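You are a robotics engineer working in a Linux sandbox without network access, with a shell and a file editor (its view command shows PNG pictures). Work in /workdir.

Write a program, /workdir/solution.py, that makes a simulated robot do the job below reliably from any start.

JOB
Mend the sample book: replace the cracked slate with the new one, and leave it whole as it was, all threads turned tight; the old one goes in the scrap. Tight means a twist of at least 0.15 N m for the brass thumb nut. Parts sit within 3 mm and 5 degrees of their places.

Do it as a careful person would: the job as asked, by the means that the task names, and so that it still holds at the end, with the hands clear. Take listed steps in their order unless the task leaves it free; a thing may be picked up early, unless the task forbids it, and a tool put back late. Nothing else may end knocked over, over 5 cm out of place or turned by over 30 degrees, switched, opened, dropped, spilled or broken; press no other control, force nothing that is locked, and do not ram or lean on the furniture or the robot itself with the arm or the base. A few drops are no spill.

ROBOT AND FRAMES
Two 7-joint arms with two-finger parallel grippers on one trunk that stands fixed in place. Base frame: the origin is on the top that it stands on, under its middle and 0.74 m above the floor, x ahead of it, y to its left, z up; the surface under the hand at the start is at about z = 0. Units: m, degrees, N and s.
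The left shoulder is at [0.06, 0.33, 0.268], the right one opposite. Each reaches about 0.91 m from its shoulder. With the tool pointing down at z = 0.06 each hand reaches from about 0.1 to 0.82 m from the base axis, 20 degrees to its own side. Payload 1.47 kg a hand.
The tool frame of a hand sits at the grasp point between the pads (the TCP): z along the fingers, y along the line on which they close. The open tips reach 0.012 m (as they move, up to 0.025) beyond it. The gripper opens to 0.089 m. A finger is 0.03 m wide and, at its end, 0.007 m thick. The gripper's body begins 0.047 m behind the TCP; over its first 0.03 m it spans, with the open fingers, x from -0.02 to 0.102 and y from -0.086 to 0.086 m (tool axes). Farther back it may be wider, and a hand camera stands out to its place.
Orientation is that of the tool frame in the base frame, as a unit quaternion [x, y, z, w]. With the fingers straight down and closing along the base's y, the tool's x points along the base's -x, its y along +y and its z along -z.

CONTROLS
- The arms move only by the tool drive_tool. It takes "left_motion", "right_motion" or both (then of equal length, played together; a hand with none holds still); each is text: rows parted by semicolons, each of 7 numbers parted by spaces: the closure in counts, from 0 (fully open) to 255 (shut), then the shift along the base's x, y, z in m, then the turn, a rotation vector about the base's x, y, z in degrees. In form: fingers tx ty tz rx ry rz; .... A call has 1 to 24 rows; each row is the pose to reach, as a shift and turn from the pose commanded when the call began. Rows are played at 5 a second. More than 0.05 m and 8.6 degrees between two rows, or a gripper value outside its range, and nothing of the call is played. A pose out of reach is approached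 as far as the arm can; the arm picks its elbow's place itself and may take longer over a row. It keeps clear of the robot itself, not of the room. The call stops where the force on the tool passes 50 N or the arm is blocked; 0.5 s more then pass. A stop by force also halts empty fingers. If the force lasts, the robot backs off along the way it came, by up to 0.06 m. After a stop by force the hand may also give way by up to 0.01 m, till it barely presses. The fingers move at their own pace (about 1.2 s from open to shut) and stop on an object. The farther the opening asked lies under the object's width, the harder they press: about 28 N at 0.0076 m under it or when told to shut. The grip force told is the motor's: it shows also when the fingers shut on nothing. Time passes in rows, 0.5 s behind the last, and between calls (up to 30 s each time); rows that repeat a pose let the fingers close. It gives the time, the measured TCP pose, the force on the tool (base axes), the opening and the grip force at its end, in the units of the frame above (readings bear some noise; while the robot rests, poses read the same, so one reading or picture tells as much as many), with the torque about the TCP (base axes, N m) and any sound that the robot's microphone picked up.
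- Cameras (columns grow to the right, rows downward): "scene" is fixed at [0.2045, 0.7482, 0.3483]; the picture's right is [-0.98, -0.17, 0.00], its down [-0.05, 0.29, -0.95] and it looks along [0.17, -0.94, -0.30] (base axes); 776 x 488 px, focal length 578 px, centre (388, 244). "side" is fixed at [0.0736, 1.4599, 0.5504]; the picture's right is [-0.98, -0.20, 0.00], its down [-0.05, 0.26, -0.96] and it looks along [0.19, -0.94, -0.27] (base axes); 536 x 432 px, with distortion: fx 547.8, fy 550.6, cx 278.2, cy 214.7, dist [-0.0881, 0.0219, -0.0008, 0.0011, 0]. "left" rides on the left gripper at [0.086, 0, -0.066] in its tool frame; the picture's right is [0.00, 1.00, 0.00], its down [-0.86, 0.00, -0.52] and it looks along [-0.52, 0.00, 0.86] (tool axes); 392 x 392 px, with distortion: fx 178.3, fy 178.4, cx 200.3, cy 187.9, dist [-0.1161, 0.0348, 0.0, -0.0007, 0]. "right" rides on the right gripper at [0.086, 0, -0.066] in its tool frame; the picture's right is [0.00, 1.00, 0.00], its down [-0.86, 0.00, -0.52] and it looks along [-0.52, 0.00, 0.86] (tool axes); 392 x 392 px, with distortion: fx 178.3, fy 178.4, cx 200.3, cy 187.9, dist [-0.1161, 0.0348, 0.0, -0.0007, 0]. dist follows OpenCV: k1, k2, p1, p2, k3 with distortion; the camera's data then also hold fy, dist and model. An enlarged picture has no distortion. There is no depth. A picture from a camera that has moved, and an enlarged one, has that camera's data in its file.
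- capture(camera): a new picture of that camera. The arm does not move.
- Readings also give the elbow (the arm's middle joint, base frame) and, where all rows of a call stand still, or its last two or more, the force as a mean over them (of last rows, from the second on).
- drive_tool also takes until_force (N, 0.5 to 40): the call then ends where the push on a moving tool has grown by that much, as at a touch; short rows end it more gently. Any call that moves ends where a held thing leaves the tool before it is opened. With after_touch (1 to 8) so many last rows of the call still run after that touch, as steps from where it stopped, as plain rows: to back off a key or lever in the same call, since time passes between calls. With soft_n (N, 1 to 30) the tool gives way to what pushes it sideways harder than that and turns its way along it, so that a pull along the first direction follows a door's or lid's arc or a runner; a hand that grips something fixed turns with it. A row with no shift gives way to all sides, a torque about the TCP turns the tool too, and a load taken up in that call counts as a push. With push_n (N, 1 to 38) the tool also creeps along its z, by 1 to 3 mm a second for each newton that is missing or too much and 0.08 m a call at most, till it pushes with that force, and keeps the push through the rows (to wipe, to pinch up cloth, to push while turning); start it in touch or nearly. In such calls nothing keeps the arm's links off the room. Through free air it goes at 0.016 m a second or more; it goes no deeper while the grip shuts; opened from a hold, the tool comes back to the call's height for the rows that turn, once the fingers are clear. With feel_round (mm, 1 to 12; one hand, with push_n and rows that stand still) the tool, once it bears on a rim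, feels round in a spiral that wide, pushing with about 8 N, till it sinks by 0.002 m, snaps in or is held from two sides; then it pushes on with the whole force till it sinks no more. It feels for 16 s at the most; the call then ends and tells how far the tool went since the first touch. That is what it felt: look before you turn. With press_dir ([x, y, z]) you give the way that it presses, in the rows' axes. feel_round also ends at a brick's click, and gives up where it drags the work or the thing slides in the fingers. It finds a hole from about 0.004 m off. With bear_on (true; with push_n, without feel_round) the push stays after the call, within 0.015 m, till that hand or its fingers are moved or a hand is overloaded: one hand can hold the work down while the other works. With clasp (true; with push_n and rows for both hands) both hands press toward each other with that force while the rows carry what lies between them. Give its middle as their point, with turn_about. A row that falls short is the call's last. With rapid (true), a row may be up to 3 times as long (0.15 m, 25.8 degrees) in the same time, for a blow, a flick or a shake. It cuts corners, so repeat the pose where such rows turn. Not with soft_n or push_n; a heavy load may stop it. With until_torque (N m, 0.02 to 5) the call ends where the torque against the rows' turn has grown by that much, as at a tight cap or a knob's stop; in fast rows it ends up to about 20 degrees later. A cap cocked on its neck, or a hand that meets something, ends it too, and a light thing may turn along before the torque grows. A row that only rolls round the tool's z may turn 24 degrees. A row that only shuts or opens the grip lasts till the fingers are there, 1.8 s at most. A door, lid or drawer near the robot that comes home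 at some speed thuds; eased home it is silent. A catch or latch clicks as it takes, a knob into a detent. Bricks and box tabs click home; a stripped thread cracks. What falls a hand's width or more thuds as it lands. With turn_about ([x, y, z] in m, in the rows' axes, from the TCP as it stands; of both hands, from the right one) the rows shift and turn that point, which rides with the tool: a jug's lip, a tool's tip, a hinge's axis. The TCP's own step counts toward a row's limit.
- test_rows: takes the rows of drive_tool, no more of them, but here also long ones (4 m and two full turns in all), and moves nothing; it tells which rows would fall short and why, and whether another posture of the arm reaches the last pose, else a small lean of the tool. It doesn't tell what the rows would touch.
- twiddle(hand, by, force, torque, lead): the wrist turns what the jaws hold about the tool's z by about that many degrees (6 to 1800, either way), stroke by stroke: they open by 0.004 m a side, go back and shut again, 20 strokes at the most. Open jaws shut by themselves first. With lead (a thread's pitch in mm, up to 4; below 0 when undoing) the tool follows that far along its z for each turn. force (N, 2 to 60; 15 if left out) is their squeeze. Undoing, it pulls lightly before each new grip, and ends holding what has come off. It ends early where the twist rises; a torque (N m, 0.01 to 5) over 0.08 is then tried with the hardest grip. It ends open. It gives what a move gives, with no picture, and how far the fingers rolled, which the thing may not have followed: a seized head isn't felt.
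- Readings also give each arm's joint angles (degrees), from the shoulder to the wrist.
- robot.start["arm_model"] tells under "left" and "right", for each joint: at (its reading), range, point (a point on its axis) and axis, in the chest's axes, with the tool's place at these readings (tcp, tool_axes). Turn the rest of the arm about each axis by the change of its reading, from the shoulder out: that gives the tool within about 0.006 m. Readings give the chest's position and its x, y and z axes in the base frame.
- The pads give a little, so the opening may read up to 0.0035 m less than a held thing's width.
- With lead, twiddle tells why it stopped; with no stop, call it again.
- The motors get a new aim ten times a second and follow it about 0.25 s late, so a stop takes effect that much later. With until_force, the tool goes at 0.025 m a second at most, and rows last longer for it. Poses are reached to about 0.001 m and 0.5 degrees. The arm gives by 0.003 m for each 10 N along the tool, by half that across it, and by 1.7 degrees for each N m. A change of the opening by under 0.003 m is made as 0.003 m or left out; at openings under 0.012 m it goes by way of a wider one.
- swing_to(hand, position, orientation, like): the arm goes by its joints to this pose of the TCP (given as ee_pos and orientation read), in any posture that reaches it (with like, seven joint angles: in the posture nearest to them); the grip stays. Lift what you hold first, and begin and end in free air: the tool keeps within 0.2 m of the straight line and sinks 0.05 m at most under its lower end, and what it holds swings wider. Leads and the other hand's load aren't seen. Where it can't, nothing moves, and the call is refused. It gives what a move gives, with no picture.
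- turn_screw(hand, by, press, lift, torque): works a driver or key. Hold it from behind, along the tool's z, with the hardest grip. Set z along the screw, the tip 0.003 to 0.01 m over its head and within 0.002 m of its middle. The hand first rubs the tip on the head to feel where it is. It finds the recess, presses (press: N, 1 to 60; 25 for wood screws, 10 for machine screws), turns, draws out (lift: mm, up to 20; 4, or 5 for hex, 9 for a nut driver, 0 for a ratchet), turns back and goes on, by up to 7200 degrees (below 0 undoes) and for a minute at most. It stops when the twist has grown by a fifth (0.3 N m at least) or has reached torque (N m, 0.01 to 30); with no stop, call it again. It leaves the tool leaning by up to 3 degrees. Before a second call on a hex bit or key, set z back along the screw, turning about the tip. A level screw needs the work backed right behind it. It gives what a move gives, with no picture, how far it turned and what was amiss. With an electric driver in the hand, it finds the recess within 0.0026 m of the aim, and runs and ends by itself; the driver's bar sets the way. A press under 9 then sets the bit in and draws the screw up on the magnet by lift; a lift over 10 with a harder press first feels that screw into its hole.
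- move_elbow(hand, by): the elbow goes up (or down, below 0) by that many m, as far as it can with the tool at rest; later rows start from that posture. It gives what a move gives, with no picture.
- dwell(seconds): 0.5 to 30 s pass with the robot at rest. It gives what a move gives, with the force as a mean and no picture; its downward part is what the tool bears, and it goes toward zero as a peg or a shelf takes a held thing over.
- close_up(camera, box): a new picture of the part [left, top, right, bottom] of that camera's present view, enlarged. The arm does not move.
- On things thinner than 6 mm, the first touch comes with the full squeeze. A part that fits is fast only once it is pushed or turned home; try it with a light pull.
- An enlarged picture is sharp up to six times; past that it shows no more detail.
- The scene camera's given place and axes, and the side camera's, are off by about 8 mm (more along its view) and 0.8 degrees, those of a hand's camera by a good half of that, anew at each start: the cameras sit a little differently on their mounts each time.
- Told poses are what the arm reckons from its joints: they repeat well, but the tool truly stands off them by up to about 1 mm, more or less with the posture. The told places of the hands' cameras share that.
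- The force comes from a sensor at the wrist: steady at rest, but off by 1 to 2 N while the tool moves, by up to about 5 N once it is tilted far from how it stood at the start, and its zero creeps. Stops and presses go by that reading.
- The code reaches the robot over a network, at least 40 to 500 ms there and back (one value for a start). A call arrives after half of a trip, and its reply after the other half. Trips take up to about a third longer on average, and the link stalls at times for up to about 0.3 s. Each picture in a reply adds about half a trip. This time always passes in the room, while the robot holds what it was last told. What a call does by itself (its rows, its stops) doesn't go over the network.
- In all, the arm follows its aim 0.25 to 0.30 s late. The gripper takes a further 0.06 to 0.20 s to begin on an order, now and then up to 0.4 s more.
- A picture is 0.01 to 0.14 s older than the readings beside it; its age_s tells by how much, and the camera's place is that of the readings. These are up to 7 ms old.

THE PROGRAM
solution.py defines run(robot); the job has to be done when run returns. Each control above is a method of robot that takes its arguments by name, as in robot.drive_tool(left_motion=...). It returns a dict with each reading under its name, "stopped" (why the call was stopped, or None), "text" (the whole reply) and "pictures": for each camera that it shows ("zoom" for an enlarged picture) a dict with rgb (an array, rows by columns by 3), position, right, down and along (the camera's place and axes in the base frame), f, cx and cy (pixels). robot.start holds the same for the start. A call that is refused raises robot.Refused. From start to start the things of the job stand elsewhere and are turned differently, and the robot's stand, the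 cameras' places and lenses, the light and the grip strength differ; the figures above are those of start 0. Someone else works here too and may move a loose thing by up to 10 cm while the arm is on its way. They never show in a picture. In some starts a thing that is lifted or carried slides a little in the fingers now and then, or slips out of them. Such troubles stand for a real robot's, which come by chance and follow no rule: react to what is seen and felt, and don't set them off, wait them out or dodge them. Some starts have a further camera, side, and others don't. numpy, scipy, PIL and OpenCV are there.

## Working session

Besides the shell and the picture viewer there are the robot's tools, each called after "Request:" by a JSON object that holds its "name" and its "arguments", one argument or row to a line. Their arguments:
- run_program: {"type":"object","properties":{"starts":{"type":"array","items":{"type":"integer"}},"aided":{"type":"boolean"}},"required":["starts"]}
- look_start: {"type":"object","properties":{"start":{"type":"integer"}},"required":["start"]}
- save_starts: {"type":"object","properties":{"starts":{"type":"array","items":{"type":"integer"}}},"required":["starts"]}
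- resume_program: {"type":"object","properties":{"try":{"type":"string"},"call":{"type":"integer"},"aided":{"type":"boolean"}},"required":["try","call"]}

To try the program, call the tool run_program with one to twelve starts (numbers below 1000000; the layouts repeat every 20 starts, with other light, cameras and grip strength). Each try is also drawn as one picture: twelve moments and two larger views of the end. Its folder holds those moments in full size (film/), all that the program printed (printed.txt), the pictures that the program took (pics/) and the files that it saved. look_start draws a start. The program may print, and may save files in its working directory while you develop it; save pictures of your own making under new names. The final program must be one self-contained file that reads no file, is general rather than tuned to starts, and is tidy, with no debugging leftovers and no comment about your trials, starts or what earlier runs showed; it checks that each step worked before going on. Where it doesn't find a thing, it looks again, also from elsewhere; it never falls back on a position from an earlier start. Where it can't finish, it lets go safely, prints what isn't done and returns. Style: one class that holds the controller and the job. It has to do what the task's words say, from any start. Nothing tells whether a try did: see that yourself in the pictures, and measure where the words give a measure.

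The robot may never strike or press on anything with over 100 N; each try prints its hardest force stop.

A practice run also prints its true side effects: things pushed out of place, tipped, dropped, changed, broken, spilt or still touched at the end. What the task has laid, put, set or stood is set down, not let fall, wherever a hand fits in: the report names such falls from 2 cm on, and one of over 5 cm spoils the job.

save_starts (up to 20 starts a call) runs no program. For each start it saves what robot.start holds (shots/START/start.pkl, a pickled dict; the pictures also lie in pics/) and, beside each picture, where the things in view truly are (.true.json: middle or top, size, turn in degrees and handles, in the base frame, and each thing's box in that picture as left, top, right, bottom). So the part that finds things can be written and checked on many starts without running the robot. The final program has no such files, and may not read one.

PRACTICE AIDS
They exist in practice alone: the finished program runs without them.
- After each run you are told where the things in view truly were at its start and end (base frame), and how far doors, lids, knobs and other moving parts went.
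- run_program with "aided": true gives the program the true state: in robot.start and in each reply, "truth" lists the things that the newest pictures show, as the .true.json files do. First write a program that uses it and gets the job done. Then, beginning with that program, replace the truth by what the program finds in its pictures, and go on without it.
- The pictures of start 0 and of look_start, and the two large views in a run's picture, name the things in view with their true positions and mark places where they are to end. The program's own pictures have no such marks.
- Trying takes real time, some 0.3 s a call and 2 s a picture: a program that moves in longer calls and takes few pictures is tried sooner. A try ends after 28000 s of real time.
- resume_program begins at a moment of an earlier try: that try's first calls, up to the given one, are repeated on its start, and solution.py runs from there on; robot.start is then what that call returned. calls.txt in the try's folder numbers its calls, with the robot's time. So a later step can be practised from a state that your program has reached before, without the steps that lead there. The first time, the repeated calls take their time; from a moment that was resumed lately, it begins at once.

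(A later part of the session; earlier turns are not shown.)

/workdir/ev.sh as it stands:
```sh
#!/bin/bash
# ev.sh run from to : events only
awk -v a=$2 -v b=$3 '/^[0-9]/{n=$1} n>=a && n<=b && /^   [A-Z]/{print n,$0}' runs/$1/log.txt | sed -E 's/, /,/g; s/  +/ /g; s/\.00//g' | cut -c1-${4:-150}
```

```bash
cd /workdir; ./ev.sh 047_start48 140 999 140 | awk '$0!=p{print}{p=$0}' | head -60; grep "tip_down<right.*stopped" runs/047_start48/log.txt | cut -c1-130
```

```text
144 NOTE thumb nut (399.7 -0.4 14.0 y-3.63 t-0,0) moved 3.2 truth [0.401,01,07] -157.0 0
144 GRIP thumb nut (0,'(7.3 8.3 13.5 y48.63 t0,0)',0.044)
151 TURNING (349.9 -465.3 0.0 y55 t0,0)
169 SILHOUETTE thumb nut (356.9 -452.8 15.2 y-61.10 t-57.19,3.13) 88 truth [0.358,-0.454,0.014] 145.0 90
169 NOTE thumb nut (353.1 -458.7 15.4 y-61.10 t-57.19,3.13) moved 2.7 truth [0.358,-0.454,0.014] 145.0 90
169 GRIP thumb nut (0,'(-20.8 -1.1 3.4 y-176.87 t57.27,0)',0.044)
177 TURNING (349.9 -465.3 0.0 y55 t0,0)
187 NOTE thumb nut (358.7 -451.9 14.0 y51.38 t0,0) moved 1.3 truth [0.36,-0.452,07] 78.0 180
188 NOTE thumb nut (358.7 -451.9 14.0 y51.38 t0,0) moved 0.0 truth [0.36,-0.452,07] 78.0 180
188 GRIP thumb nut (0,'(0.0 0.0 13.5 y-66.38 t0,0)',0.044)
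196 NOTE cover (343.6 -162.4 66.0 y-44.38 t-0,0) moved 1.4 truth [0.344,-0.162,0.061] -44.0 0
199 FEED (301.1 -121.7 103.8 y116.05 t0,0) 03
205 FED (301.6 -122.1 103.8 y116.05 t0,0) True 6 calls
212 NOTE thumb nut (300.8 -120.5 76.7 y0 t0,0) moved 1.3 truth [0.301,-0.12,0.073] 61.0 180
306 NOTE thumb nut (301.4 -120.4 76.8 y0 t0,0) moved 0.6 truth [0.302,-0.119,0.073] 5.0 180
307 NOTE thumb nut (301.1 -120.8 76.1 y0 t0,0) moved 0.5 truth [0.302,-0.119,0.073] 5.0 180
316 SPOT thumb nut (410.0 -10.0 14.0 y120 t0,0)
326 NOTE thumb nut (410.9 -9.8 14.0 y120.25 t0,0) moved 0.8 truth [0.411,-09,07] 159.0 180
327 NOTE thumb nut (410.9 -9.7 14.0 y120.25 t0,0) moved 0.1 truth [0.411,-09,07] 159.0 180
327 GRIP thumb nut (0,'(2.8 -10.6 13.5 y-75.25 t0,0)',0.044)
333 TURNING (349.9 -465.3 0.0 y55 t0,0)
351 SILHOUETTE thumb nut (358.4 -451.2 15.1 y-33.24 t2.56,-57.16) 87 truth [0.359,-0.452,0.014] 145.0 90
351 NOTE thumb nut (362.2 -445.4 14.7 y-33.24 t2.56,-57.16) moved 12.7 truth [0.359,-0.452,0.014] 145.0 90
351 GRIP thumb nut (0,'(0.9 -21.0 2.9 y-87.43 t57.22,-0)',0.044)
359 TURNING (349.9 -465.3 0.0 y55 t0,0)
369 NOTE thumb nut (355.0 -457.3 14.0 y-36.95 t-0,0) moved 7.2 truth [0.356,-0.458,07] 123.0 0
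369 GRIP thumb nut (0,'(0.0 0.0 13.5 y6.95 t0,0)',0.044)
378 NOTE cover (342.8 -162.5 66.0 y-44.48 t-0,0) moved 0.8 truth [0.344,-0.162,0.061] -45.0 0
381 FEED (299.1 -118.9 101.1 y116.13 t0,0) 03
389 FED (299.9 -119.5 101.1 y116.13 t0,0) True 8 calls
396 NOTE thumb nut (299.9 -121.6 86.7 y-41.37 t-0,0) moved 1.7 truth [0.301,-0.12,0.08] 124.0 0
460 NOTE thumb nut (299.5 -121.9 79.7 y-41.37 t-0,0) moved 0.5 truth [0.3,-0.121,0.073] -114.0 0
155 281s tip_down<right_nut (349.5 -465.4 32.9 y53.53 t55.36,-0.32) F [1.1, 0.3, 0.2] M [-0.11, 0.09, 0.08] w27.7 q [50, -61, -123
181 332s tip_down<right_nut (350.5 -465.8 33.3 y55.11 t51.58,-0.01) F [0.7, 0.4, 0.0] M [-0.11, 0.09, 0.02] w28.1 q [52, -51, -118
337 633s tip_down<right_nut (349.7 -465.0 33.0 y55.24 t55.38,0.03) F [0.8, 1.2, -0.1] M [-0.12, 0.08, -0.02] w27.7 q [43, -73, -12
363 685s tip_down<right_nut (349.8 -465.6 29.8 y55.50 t51.90,0.20) F [0.9, 1.1, 0.6] M [-0.09, 0.07, 0.0] w27.7 q [44, -65, -117, 
```

```bash
cd /workdir && cp main.py main_v8.py && wc -l main.py && cat mk.sh && cat devtail.py | head -120
```

```text
1566 main.py
#!/bin/bash
# mk.sh [run call experimentfile]
cd /workdir; cat main.py devtail.py > solution.py
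if [ -n "$1" ]; then awk -v n=$2 '$1<=n{k=$1} END{print "state at",k}' runs/$1/states.txt; echo "STATE='$(awk -v n=$2 '$1<=n{s=$2} END{print s}' runs/$1/states.txt)'" >> solution.py; cat $3 >> solution.py; fi
python3 -c "import ast;ast.parse(open('solution.py').read())"


import pickle, traceback, sys, zlib, base64
class Dev(BookMender):
    NAMES={'cover':'sample book cover','new slate':'new slate','scrap tray':'scrap tray','thumb nut':'brass thumb nut','cracked slate':'cracked slate'}
    OWN=('f','g','n','k','T','robot','reading')
    def __init__(s,robot,state=None):
        s.f=open('log.txt','w'); s.g=open('states.txt','w'); s.n=0; s.k=0; s.T={}
        if state:
            s.robot=robot; s.n,d=pickle.loads(zlib.decompress(base64.b64decode(state))); s.daring=0.0; s.__dict__.update(d)
            [setattr(t,'inverted',getattr(t,'inverted',False)) for t in s.things]
            s.reading=robot.start if 'right_ee_pos' in robot.start else d['last']
        else: super().__init__(robot)
        s.keep(robot.start)
    def dump(s):
        d={k:v for k,v in s.__dict__.items() if k not in s.OWN}
        d['lens']={**s.lens,'rgb':np.zeros_like(s.lens['rgb'])}
        d['last']={k:v for k,v in s.reading.items() if k not in('pictures','truth','text')}
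        print(s.n,base64.b64encode(zlib.compress(pickle.dumps((s.n,d)),6)).decode(),file=s.g,flush=True)
    def keep(s,r):
        for t in r.get('truth',[]): s.T[t['name']]=t
    def log(s,*a): print(*a,file=s.f,flush=True)
    def P(s,p):
        if p is None: return None
        return '(%.1f %.1f %.1f y%.2f t%.2f,%.2f)'%(*(p[:3,3]*1000),s.yaw(p),math.degrees(p[2,0]),math.degrees(p[2,1]))
    def call(s,control,**a):
        if control in('capture','close_up'): s.dump()
        s.n+=1
        try: r=super().call(control,**a)
        except Exception as e:
            s.log(s.n,control,'REFUSED',e); raise
        s.keep(r); h='right'
        fr=sys._getframe(1); st=[]
        while fr and len(st)<2:
            n=fr.f_code.co_name
            if n not in('play','move','call','wrapped','look'): st.append(n)
            fr=fr.f_back
        if control in('capture','close_up'): s.log(s.n,'PIC','<'.join(st))
        elif 'right_ee_pos' in r:
            ex={k:(v[:160] if isinstance(v,str) else v) for k,v in r.items() if not k.startswith(('left_','right_','chest','truth','text','pictures','time_s','right joints','left joints')) and v is not None}
            s.log(s.n,'%.0fs'%r['time_s'],'<'.join(st),s.P(s.tool()),'F',s.force().round(1).tolist(),'M',r[h+'_moment'],'w%.1f'%(1000*s.width()),'q',[round(x) for x in r[h+'_joint angles']],ex or '')
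        return r
    def fit(s,view,thing,guess,**k):
        p=super().fit(view,thing,guess,**k); s.k+=1
        t=s.T.get(s.NAMES.get(thing.name,'oak sample'))
        s.log('   fit',s.k,thing.name,s.P(p),'guess',s.P(guess),('truth %s %s %s'%(t['centre'],t['yaw'],t['tilt'])) if t else '')
        im=np.uint8(view.rgb[...,::-1]*(0.6+0.4*s.clear_for(view,thing)[...,None])).copy(); q=guess if p is None else p
        for x in s.project(view,s.carry(q,s.edges(view,thing.shape,q)[0])): cv2.circle(im,tuple(int(round(np.clip(y,-99,999)*16)) for y in x),10,(0,0,255) if p is None else (0,255,0),-1,cv2.LINE_AA,4)
        if s.k<200: cv2.imwrite('fit%03d.jpg'%s.k,im,[cv2.IMWRITE_JPEG_QUALITY,80])
        return p
    def calibrate(s):
        ok=super().calibrate(); e=s.mount_error; s.log('   mount',ok,(e[:3,3]*1000).round(1),Rotation.from_matrix(e[:3,:3]).as_rotvec(degrees=True).round(2),s.P(s.top.pose)); return ok
    def inspect_load(s):
        ok=super().inspect_load(); s.log('   in hand',ok,s.P(FINGERS_DOWN@s.in_hand)); return ok
    def feed(s,goal,a):
        s.dump(); s.log('   FEED',s.P(goal),a); n=s.n; r=super().feed(goal,a); s.log('   FED',s.P(r[0]),r[1],s.n-n,'calls'); return r
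    def recover(s):
        s.dump(); s.log('   RECOVER',sys.exc_info()[1]); return super().recover()
    def note(s,thing,pose):
        r=super().note(thing,pose); s.log('   NOTE',thing.name,s.P(thing.pose),'moved %.1f'%(r*1e3),s.tr(thing)); return r
    def drop(s,where,spread,p):
        if not CHAOS or s.held is None: return
        D=s.__dict__.setdefault('drops',{}); key=(s.held.name,where)
        rng=np.random.default_rng([CHAOS,s.n])
        if D.get(key,0)>=p: return
        D[key]=D.get(key,0)+1
        off=rng.uniform(-spread,spread,2); g=s.shifted(s.aim@s.frame((0,0,0),rng.uniform(-15,15)),*off)
        if s.reaches(g,s.stance): s.move(g)
        s.dump(); s.log('   DROP',s.held.name,where,(off*1e3).round()); print('DROP',s.held.name,where,s.n)
        s.closure=int(255*(1-OPENING[s.held.shape]/FULL_OPENING)); s.play([s.aim]*3)
    def line_up(s,*a):
        r=super().line_up(*a); s.drop('post',0.02 if s.held is s.nut else 0.045,1+(s.held is s.nut)); return r
    def lift(s):
        book=s.gap(s.aim,s.top.pose,axes=2)<0.07; super().lift()
        if book: s.drop('lift',0.03,1)
    def attempt(s,step,tries=4): return super().attempt(step,tries)
    def clear_grip(s,thing):
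        r=super().clear_grip(thing); s.log('   GRIP',thing.name,r and (r[0],s.P(np.linalg.inv(thing.pose)@r[1]@FINGERS_DOWN),r[2])); return r
    def tr(s,thing):
        t=s.T.get(s.NAMES.get(thing.name,'oak sample'))
        return ('truth %s %s %s'%(t['centre'],t['yaw'],t['tilt'])) if t else ''
    def silhouette_pose(s,views,thing,place):
        r=super().silhouette_pose(views,thing,place)
        s.log('   SILHOUETTE',thing.name,s.P(None if r is None else r@s.frame((0,0,-SIZE[thing.shape][2]/2))),None if r is None else round(s.tilt(r)),s.tr(thing))
        ims=[]
        for v in views:
            im=np.uint8(v.rgb[...,::-1]).copy()
            if r is not None:
                p=s.project(v,s.carry(r,s.vertices(thing.shape))); n=min(len(p)//2,12)
                for a in range(n):
                    for i,j,c in((a,(a+1)%n,(0,255,0)),(a,a+n,(0,0,255))): cv2.line(im,tuple(np.int32(p[i]*16)),tuple(np.int32(p[j]*16)),c,1,cv2.LINE_AA,4)
            ims.append(cv2.resize(im,(392,392)))
        cv2.imwrite('sil%03d.jpg'%s.n,np.hstack(ims)); return r
    def refine(s,*a):
        r=super().refine(*a); s.log('   REFINED',s.P(r[0]@s.frame((0,0,-.005))),round(s.tilt(r[0])),'inverted',r[1]); return r
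    def turning_place(s,*a):
        s.dump(); r=super().turning_place(*a); s.log('   TURNING',s.P(r)); return r
    def drag_free(s,thing):
        s.dump(); s.log('   DRAG',thing.name,s.P(thing.pose)); return super().drag_free(thing)
    def free_spot(s,thing):
        p=super().free_spot(thing); im=np.dstack([s.free*255,(~s.tall)*255,(~s.taken(thing))*255]).astype(np.uint8)
        s.log('   SPOT',thing.name,s.P(p))
        i=((p[:2,3]-(MAP_X[0],MAP_Y[0]))/CELL).astype(int); cv2.circle(im,(int(i[1]),int(i[0])),3,(0,0,255),-1); cv2.imwrite('map%03d.png'%s.n,im[::-1,::-1]); return p
    def mend(s):
        try: super().mend()
        except RuntimeError: raise
        except Exception: traceback.print_exc(file=sys.stdout); raise
    def lay_down(s,lying):
        if CHAOS and s.held is s.cracked_slate and s.gap(lying,s.tray.pose,axes=2)<0.03:
            s.carry_over(lying); s.drop('tray',0.05,2)
        return super().lay_down(lying)
_print=print; _last=[None]
def print(*a,**k):
    if 'file' not in k:
        a=tuple(str(x).replace('Trying again:','T:').replace('the fingers met something on the way to','met') for x in a)
        if a==_last[0] or (CHAOS and len(a)==2 and 'left the fingers' in a[1] and _last[0] and _last[0][0]=='DROP'): _last[0]=a; return
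        _last[0]=a
    _print(*a,**k)
STATE=None; CHAOS=0
def run(robot):
```

```bash
cd /workdir && sed -n 1,420p main.py
```

```text
"""Mend the sample book: change its cracked slate for the new one.

The thumb nut is undone, the samples above the cracked slate are laid aside, the cracked slate
goes in the scrap tray, and the book is built up again round the new slate and screwed tight.
The right arm does the work. Things are found with its hand camera; the last millimetres are
felt with its wrist sensor. Lengths are in m, angles in degrees, poses are 4 x 4 matrices in
the base frame. The pose of a thing is that of the middle of its top face.
"""
import itertools
import math
from types import SimpleNamespace

import cv2
import numpy as np
from scipy import ndimage
from scipy.optimize import least_squares, minimize
from scipy.spatial.transform import Rotation

# The parts. A plate's x axis points from its hole for the post to its hole for the pin.
SIZE = {'plate': (0.17, 0.05, 0.01), 'nut': (0.0294, 0.0294, 0.014), 'tray': (0.23, 0.115, 0.026)}
BACK_SIZE = (0.2, 0.08, 0.016)
NUT_RINGS = ((0.0147, 0.0), (0.0147, -0.01), (0.008, -0.014))
LABEL_SIZE, LABEL_CENTRE = (0.07, 0.024), (0.008, 0.0, 0.0007)
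POST_X, POST_WIDTH, POST_TOP, POST_SHOULDER = -0.06, 0.008, 0.078, 0.063
PIN_X, PIN_WIDTH, PIN_TOP = 0.06, 0.004, 0.0648
COVER_TOP, NUT_TOP = 0.066, 0.08
TRAY_FLOOR, TRAY_WALL = 0.004, 0.005
THREAD_PITCH, THREAD_LENGTH = 0.00125, 0.008
SNUG_TORQUE, TIGHT_TORQUE = 0.15, 0.28
ASKEW, ON_RIM = 15.0, 45.0

# Colours as ln(red / green), ln(blue / green) and ln(green), less those of the table.
BLUE = np.array([-0.37, 0.63, -0.55])
SLATE = np.array([-0.105, 0.24, -0.55])
RED = np.array([1.0, 0.12, -0.9])
BRASS = np.array([0.16, -0.61, -0.1])
BRASS_ON_BLUE = np.array([-0.2, -0.02, -1.1])
PAPER = np.array([-0.05, 0.16, 0.15])

# The hand.
FINGERS_DOWN = np.diag([1.0, -1.0, -1.0, 1.0])
FULL_OPENING = 0.0888
GRIP_HEIGHT = {'plate': 0.0145, 'nut': 0.0135}
OPENING = {'plate': 0.066, 'nut': 0.044}
CARRY_HEIGHT, HOVER_HEIGHT, SWING_HEIGHT = 0.115, 0.14, 0.33
END_GRIP, RIM_GRIP, PAD_MIDDLE = 0.06, 0.011, 0.019
SIDE_STIFFNESS, TWIST_STIFFNESS = 6700.0, 0.6

# The arm's stances: the wrist plain (0) or, for work near the shoulder, flipped to either side.
REACH = {0: (0.222, 0.68), 1: (0.14, 0.46), -1: (0.14, 0.46)}
WRIST_RANGE = {0: (-135.0, 135.0), 1: (0.0, 115.0), -1: (-115.0, 0.0)}
STROKE = {0: (-75.0, 75.0), 1: (5.0, 88.0), -1: (-88.0, -5.0)}
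CAMERA_OFFSET, CAMERA_KEEP_OUT, TRUNK_KEEP_OUT, LEFT_ARM_KEEP_OUT = 0.086, 0.165, 0.13, 0.188

# The map of the table: its cell, the x and y of its cells, and the room that is kept round the book.
CELL, BOOK_BERTH = 0.005, 0.04
MAP_X, MAP_Y = np.arange(0.0, 0.75, CELL), np.arange(-0.85, 0.5, CELL)


class BookMender:
    """The controller of the robot and the steps of the job."""

    def __init__(self, robot):
        self.robot = robot
        self.reading = robot.start
        self.shoulder = np.add(robot.start['chest position'], robot.start['arm_model']['right']['point'][0])[:2]
        self.aim, self.closure, self.stance = self.tool(), 0, 0
        self.awkward, self.strained, self.daring = [], False, 0.0
        self.lens = robot.start['pictures']['right']
        self.bracket = np.linalg.inv(self.tool()) @ self.told_pose(self.lens)
        self.mount_error, self.table_colour = np.eye(4), None
        self.held, self.in_hand, self.misses = None, None, 0
        self.free = np.zeros((len(MAP_X), len(MAP_Y)), bool)
        self.tall = ~self.free
        self.top = self.thing('cover', 'plate', BLUE)
        self.new_slate = self.thing('new slate', 'plate', SLATE)
        self.cracked_slate = None
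        self.tray = self.thing('scrap tray', 'tray', RED)
        self.nut = self.thing('thumb nut', 'nut', BRASS)
        self.things = [self.top, self.new_slate, self.tray, self.nut]
        self.to_do = ['the book is not opened', 'the cracked slate is not in the scrap',
                      'the new slate is not in the book', 'the book is not closed', 'the nut is not tight']

    # ------------------------------------------------------------------ geometry

    @staticmethod
    def thing(name, shape, colour, pose=None):
        return SimpleNamespace(name=name, shape=shape, colour=colour, pose=pose, inverted=False)

    @staticmethod
    def frame(position, yaw=0.0):
        pose = np.eye(4)
        pose[:3, :3] = Rotation.from_euler('z', yaw, degrees=True).as_matrix()
        pose[:3, 3] = position
        return pose

    @staticmethod
    def nudge(change):
        """The pose made of a shift and a rotation vector in radians."""
        pose = np.eye(4)
        pose[:3, :3] = Rotation.from_rotvec(change[3:6]).as_matrix()
        pose[:3, 3] = change[:3]
        return pose

    @staticmethod
    def shifted(pose, x=0.0, y=0.0, z=0.0):
        moved = pose.copy()
        moved[:3, 3] += (x, y, z)
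        return moved

    @staticmethod
    def carry(pose, points):
        return np.asarray(points, float) @ pose[:3, :3].T + pose[:3, 3]

    @staticmethod
    def wrap(angle):
        return (angle + 180.0) % 360.0 - 180.0

    @staticmethod
    def yaw(pose):
        return math.degrees(math.atan2(pose[1, 0], pose[0, 0]))

    @staticmethod
    def tilt(pose):
        return math.degrees(math.acos(min(1.0, abs(pose[2, 2]))))

    @staticmethod
    def turn(start, end):
        return Rotation.from_matrix(end[:3, :3] @ start[:3, :3].T).as_rotvec(degrees=True)

    @staticmethod
    def gap(one, other, axes=3):
        return float(np.linalg.norm(one[:axes, 3] - other[:axes, 3]))

    @staticmethod
    def corners(length, width, z=0.0):
        return np.array([(x * length / 2, y * width / 2, z) for x, y in ((1, 1), (-1, 1), (-1, -1), (1, -1))])

    def vertices(self, shape):
        if shape == 'nut':
            return np.array([(radius * math.cos(angle), radius * math.sin(angle), z)
                             for radius, z in NUT_RINGS for angle in np.radians(range(0, 360, 30))])
        length, width, depth = SIZE[shape]
        return np.vstack([self.corners(length, width, z) for z in (0.0, -depth)])

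    def at_height(self, pose, z):
        return self.shifted(pose, z=z - pose[2, 3])

    def level(self, pose, z=None):
        return self.frame((pose[0, 3], pose[1, 3], pose[2, 3] if z is None else z), self.yaw(pose))

    def upright(self, xy, z, yaw):
        """The tool pose with the fingers straight down and the camera's side toward yaw."""
        return self.frame((xy[0], xy[1], z), yaw) @ FINGERS_DOWN

    def polar(self, xy):
        """Distance and azimuth of a point from the shoulder."""
        x, y = np.moveaxis(np.asarray(xy) - self.shoulder, -1, 0)
        return np.hypot(x, y), np.degrees(np.arctan2(y, x))

    def from_polar(self, distance, azimuth, z, wrist):
        """The upright tool pose there, the camera's side turned by wrist from pointing away from the shoulder."""
        way = np.array([math.cos(math.radians(azimuth)), math.sin(math.radians(azimuth))])
        return self.upright(self.shoulder + distance * way, z, azimuth + wrist)

    def range_left(self, xy, stance):
        """How far a point is within the arm's range in a stance, and from the robot's other parts."""
        distance, azimuth = self.polar(xy)
        near, far = REACH[stance]
        far = far - 0.006 * np.maximum(0, -stance * azimuth - 28)
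        return np.min([distance - near, far - distance, 0.002 * ((75 if stance else 90) - abs(azimuth)),
                       np.linalg.norm(xy, axis=-1) - TRUNK_KEEP_OUT,
                       np.linalg.norm(xy - self.shoulder * (1, -1), axis=-1) - LEFT_ARM_KEEP_OUT], axis=0) + self.daring

    def leeway(self, xy, yaw, stance):
        """How far an upright tool is within reach in a stance: below 0 if it is not, 0 where the arm fell short."""
        (least, most), wrist = WRIST_RANGE[stance], self.wrap(yaw - self.polar(xy)[1])
        camera = xy + CAMERA_OFFSET * self.frame((0, 0, 0), yaw)[:2, 0]
        posts = ((self.shoulder, CAMERA_KEEP_OUT), (self.shoulder * (1, -1), CAMERA_KEEP_OUT), (0, TRUNK_KEEP_OUT - 0.03))
        shunned = [np.where(np.linalg.norm(xy - pose[:2, 3], axis=-1) < 0.04, 0.0, 1.0) for then, pose in self.awkward
                   if then == stance and abs(self.wrap(yaw - self.yaw(pose))) < 45]
        limits = [0.002 * (wrist - least), 0.002 * (most - wrist)]
        limits += [np.linalg.norm(camera - centre, axis=-1) - radius for centre, radius in posts]
        return np.min([self.range_left(xy, stance), np.min(limits, axis=0) + self.daring, *shunned], axis=0)

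    def reaches(self, tool, stance, spare=0.0):
        return self.leeway(tool[:2, 3], self.yaw(tool), stance) >= spare

    # ------------------------------------------------------------------ motion

    def call(self, control, **arguments):
        reply = getattr(self.robot, control)(**arguments)
        if 'right_ee_pos' in reply:
            self.reading = reply
        return reply

    def tool(self):
        pose = self.frame(self.reading['right_ee_pos'])
        pose[:3, :3] = Rotation.from_quat(self.reading['right_orientation']).as_matrix()
        return pose

    def force(self):
        return np.array(self.reading.get('right_mean force', self.reading['right_wrist_force']))

    def moment(self):
        return np.array(self.reading['right_moment'])

    def width(self):
        return self.reading['right_grip_width']

    def play(self, poses, guard=None, **options):
        """Drive the tool through the poses, one to a row. True if it met the guard's force or torque."""
        for first in range(0, len(poses), 24):
            chunk = poses[first:first + 24]
            rows = ['%d %.5f %.5f %.5f %.3f %.3f %.3f'
                    % (self.closure, *(pose[:3, 3] - self.aim[:3, 3]), *self.turn(self.aim, pose)) for pose in chunk]
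            reply = self.call('drive_tool', right_motion=';'.join(rows), **(guard or {}), **options)
            short = any('out of reach' in key for key in reply)
            self.aim = self.tool() if reply['stopped'] or short or options else chunk[-1]
            self.check_hold()
            if short and (self.gap(self.aim, chunk[-1]) > 0.002 or abs(self.turn(self.aim, chunk[-1])).max() > 2):
                self.awkward.append((self.stance, poses[-1]))
                self.strained = True
                raise RuntimeError('the arm fell short of its aim')
            if reply['stopped']:
                if guard is None or 'left the tool' in reply['stopped']:
                    raise RuntimeError('the arm ' + reply['stopped'])
                return True
        return False

    def holds(self, thing):
        return abs(self.width() - SIZE[thing.shape][1]) < 0.006

    def check_hold(self):
        if self.held is not None and not self.holds(self.held):
            lost, self.held = self.held, None
            lost.pose = self.level(self.tool() @ self.in_hand, SIZE[lost.shape][2])
            raise RuntimeError('the %s left the fingers' % lost.name)

    def line(self, goal, step, turn_step):
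        """The poses, no farther apart than these steps, of the straight way to goal."""
        shift, turn = goal[:3, 3] - self.aim[:3, 3], self.turn(self.aim, goal)
        count = max(1, math.ceil(np.linalg.norm(shift) / step), math.ceil(np.linalg.norm(turn) / turn_step))
        poses = []
        for share in np.arange(1, count + 1) / count:
            pose = self.shifted(self.aim, *(share * shift))
            pose[:3, :3] = Rotation.from_rotvec(share * turn, degrees=True).as_matrix() @ self.aim[:3, :3]
            poses.append(pose)
        return poses

    def move(self, goal, step=0.02, turn_step=6.0, rest=0, **guard):
        """Move the tool in a straight line and stay there for some rows. True if it met the guard."""
        return self.play(self.line(goal, step, turn_step) + [goal] * rest, guard or None)

    def set_opening(self, opening):
        closure = int(round(255 * (1 - opening / FULL_OPENING)))
        if closure != self.closure:
            self.closure = closure
            self.play([self.aim])

    def rise(self, height=HOVER_HEIGHT):
        if self.aim[2, 3] < height - 0.002:
            self.move(self.at_height(self.aim, height), step=0.03)

    def route(self, start, end):
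        """A way with one bend at most: clear of the robot and of tall things, and with a load over bare table."""
        bends = np.stack(np.meshgrid(MAP_X[::6], MAP_Y[::6]), -1).reshape(-1, 2)
        bends = np.vstack([(start + end) / 2, bends])
        share = np.linspace(0, 1, 16)[:, None, None]
        cost, toll = 0.0, 1 + 30 * np.maximum(0, 0.13 - self.clearance(self.tall))
        if self.held is not None:
            toll += 40 * np.maximum(0, 0.02 + 0.35 * SIZE[self.held.shape][0] - self.clearance(self.taken(self.held)))
        for fixed in (start, end):
            points = fixed + share * (bends - fixed)
            beyond = np.maximum(0, 0.005 - self.range_left(points, self.stance))
            cost = cost + np.linalg.norm(bends - fixed, axis=1) * (self.on_map(toll, points) + 1000 * beyond).mean(0)
        return np.array([start, bends[np.argmin(cost)], end])

    def travel(self, goal):
        """Rise clear of the work and go over the table to a pose that is clear of it too."""
        self.rise(min(HOVER_HEIGHT, goal[2, 3]))
        start = self.aim
        if self.gap(start, goal) < 0.0015 and np.linalg.norm(self.turn(start, goal)) < 1.0:
            return
        ends = (start, goal)
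        way = self.route(start[:2, 3], goal[:2, 3])
        lengths = np.cumsum([0.0, *np.linalg.norm(np.diff(way, axis=0), axis=1) + 1e-9])
        wrists = [self.wrap(self.yaw(pose) - self.polar(pose[:2, 3])[1]) for pose in ends]
        leans = [Rotation.from_matrix((self.upright((0, 0), 0, self.yaw(pose)).T @ pose)[:3, :3]).as_rotvec()
                 for pose in ends]

        def between(share):
            xy = np.array([np.interp(share * lengths[-1], lengths, way[:, axis]) for axis in (0, 1)])
            z, wrist, lean = ((1 - share) * a + share * b for a, b in ((start[2, 3], goal[2, 3]), wrists, leans))
            return self.from_polar(*self.polar(xy), z, wrist) @ self.nudge(np.r_[0, 0, 0, lean])

        for count in range(2, 200, 2):
            time = np.linspace(0, 1, count + 1)
            poses = [between(share) for share in (time + time ** 2 * (3 - 2 * time)) / 2]
            if all(self.gap(a, b) < 0.04 and np.linalg.norm(self.turn(a, b)) < 8.0
                   for a, b in zip(poses, poses[1:])):
                break
        self.play(poses[1:] + [goal])

    def swing(self, hand, goal, like):
        reply = self.call('swing_to', hand=hand, position=goal[:3, 3].tolist(), like=like,
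                          orientation=Rotation.from_matrix(goal[:3, :3]).as_quat().tolist())
        self.aim = self.tool()
        if reply['stopped']:
            raise RuntimeError('the swing was stopped: ' + reply['stopped'])

    def take_stance(self, stance):
        """Change the wrist's stance, or mend a strained posture, with the hand empty and high over the table."""
        def station(stance, z):
            return self.from_polar(0.2 if stance else 0.3, -20.0, z, 50.0 * stance)

        if stance == self.stance and not self.strained:
            return
        if stance and self.stance:
            self.take_stance(0)
        like = [-20 - 30 * stance, -25, 20 * stance, 130, -168 * stance, -75 if stance else 80, 113 * stance]
        for height in (SWING_HEIGHT, SWING_HEIGHT - 0.05, SWING_HEIGHT + 0.04):
            self.travel(station(self.stance, height))
            try:
                self.swing('right', station(stance, height), like)
            except self.robot.Refused:
                continue
            self.stance, self.strained = stance, False
            return
        raise RuntimeError('the wrist cannot change its stance')

    def make_ready(self):
        """Raise both hands, draw the left one in over its own base, and bring the right one over the table."""
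        lifts = {hand: max(0.0, 0.38 - self.reading[hand + '_ee_pos'][2]) for hand in ('left', 'right')}
        self.call('drive_tool', **{hand + '_motion': ';'.join('0 0 0 %.4f 0 0 0' % z for z in np.linspace(0, lift, 10))
                                   for hand, lift in lifts.items()})
        self.swing('left', self.upright((0.257, 0.365), 0.52, 10.0), [-10, -35, 0, 110, 0, 100, 0])
        self.swing('right', self.lookouts()[0], [30, -35, 0, 110, 0, 100, 30])

    # ------------------------------------------------------------------ pictures

    @staticmethod
    def told_pose(picture):
        pose = np.eye(4)
        axes = np.column_stack([picture['right'], picture['down'], picture['along']])
        pose[:3, :3], pose[:3, 3] = Rotation.from_matrix(axes).as_matrix(), picture['position']
        return pose

    def camera(self, view):
        return view.told @ self.mount_error

    def project(self, view, points, camera=None):
        """The pixels that show the points."""
        camera = self.camera(view) if camera is None else camera
        x, y, z = np.moveaxis((points - camera[:3, 3]) @ camera[:3, :3], -1, 0)
        x, y = x / np.maximum(z, 0.002), y / np.maximum(z, 0.002)
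        lens = view.lens
        if lens.get('dist') is not None:
            k1, k2, p1, p2, k3 = lens['dist']
            r2 = np.minimum(x * x + y * y, 4.0)
            gain = 1 + r2 * (k1 + r2 * (k2 + r2 * k3))
            x, y = (x * gain + 2 * p1 * x * y + p2 * (r2 + 2 * x * x),
                    y * gain + 2 * p2 * x * y + p1 * (r2 + 2 * y * y))
        return np.stack([lens['f'] * x + lens['cx'], lens.get('fy', lens['f']) * y + lens['cy']], -1) - 0.5

    @staticmethod
    def sample(image, pixels):
        """The image at a two-dimensional array of pixels; zero outside it."""
        pixels = np.clip(pixels, -9, 9999).astype(np.float32)
        return cv2.remap(image, pixels[..., 0], pixels[..., 1], cv2.INTER_LINEAR)

    def look(self, pose=None, shape=None, margin=0.02):
        """A picture from the hand's camera; with a pose and a shape, enlarged round that thing."""
        if pose is None:
            return self.read_picture(self.call('capture', camera='right')['pictures']['right'])
        wide = SimpleNamespace(lens=self.lens, told=self.tool() @ self.bracket)
        length, width, _ = SIZE[shape]
        pixels = self.project(wide, self.carry(pose, self.corners(length + 2 * margin, width + 2 * margin)))
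        limit = np.array(self.lens['rgb'].shape[1::-1])
        pixels = np.clip(pixels, 0, limit)
        side = np.clip(np.ptp(pixels, axis=0).max(), limit.min() / 6, limit.min())
        corner = np.clip((pixels.min(0) + pixels.max(0) - side) / 2, 0, limit - side)
        box = [int(edge) for edge in (*corner, *(corner + side))]
        return self.read_picture(self.call('close_up', camera='right', box=box)['pictures']['zoom'])

    def read_picture(self, picture):
        """A view: the picture, its colours against the table's, and the pixels that the hand leaves free."""
        rgb = np.asarray(picture['rgb'], np.float32)
        view = SimpleNamespace(lens=picture, told=self.told_pose(picture), rgb=rgb)
        red, green, blue = cv2.split(np.log(cv2.GaussianBlur(rgb, (0, 0), 0.7) + 4))
        colours = np.dstack([red - green, blue - green, green])
        view.clear = self.uncovered(view, self.finger_hulls())
        if self.table_colour is None:
            pixels = self.project(view, self.map_points()[30:100, 70:210])
            seen = self.sample(colours, pixels)[self.sample(view.clear, pixels) > 0.99]
            self.table_colour = np.median(seen, axis=0)
        table = self.table_colour
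        bare = (np.linalg.norm(colours[..., :2] - table[:2], axis=2) < 0.06) & (colours[..., 2] > table[2] - 0.8)
        view.colours = colours - np.float32([*table[:2], np.median(colours[bare, 2]) if bare.mean() > 0.05 else table[2]])
        return view

    @staticmethod
    def finger_reach(opening):
        """How far the tips stand beyond the TCP."""
        return 0.025 - 3.6 * (opening - 0.03) ** 2

    def finger_hulls(self):
        """Convex bodies that hold the fingers and the gripper's front, in the base frame."""
        inner, tip = self.width() / 2, self.finger_reach(self.width()) + 0.001
        hulls = [[(x, y, z) for x in (-0.04, 0.036) for y in (-0.07, 0.07) for z in (-0.047, -0.05)]]
        for side in (-1, 1):
            pad = [(inner, tip), (inner + 0.008, tip), (inner, tip - 0.045), (inner + 0.016, tip - 0.045)]
            link = [(inner, tip - 0.045), (inner + 0.022, tip - 0.045), (inner * 0.6, -0.05), (inner + 0.03, -0.05)]
            hulls += [[(x, side * y, z) for x in (-0.015, 0.015) for y, z in part] for part in (pad, link)]
        return [self.carry(self.tool(), hull) for hull in hulls]

    def uncovered(self, view, hulls):
        mask = np.ones(view.rgb.shape[:2], np.float32)
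        for hull in hulls:
            pixels = np.clip(self.project(view, hull), -3000, 3000).astype(np.int32)
```

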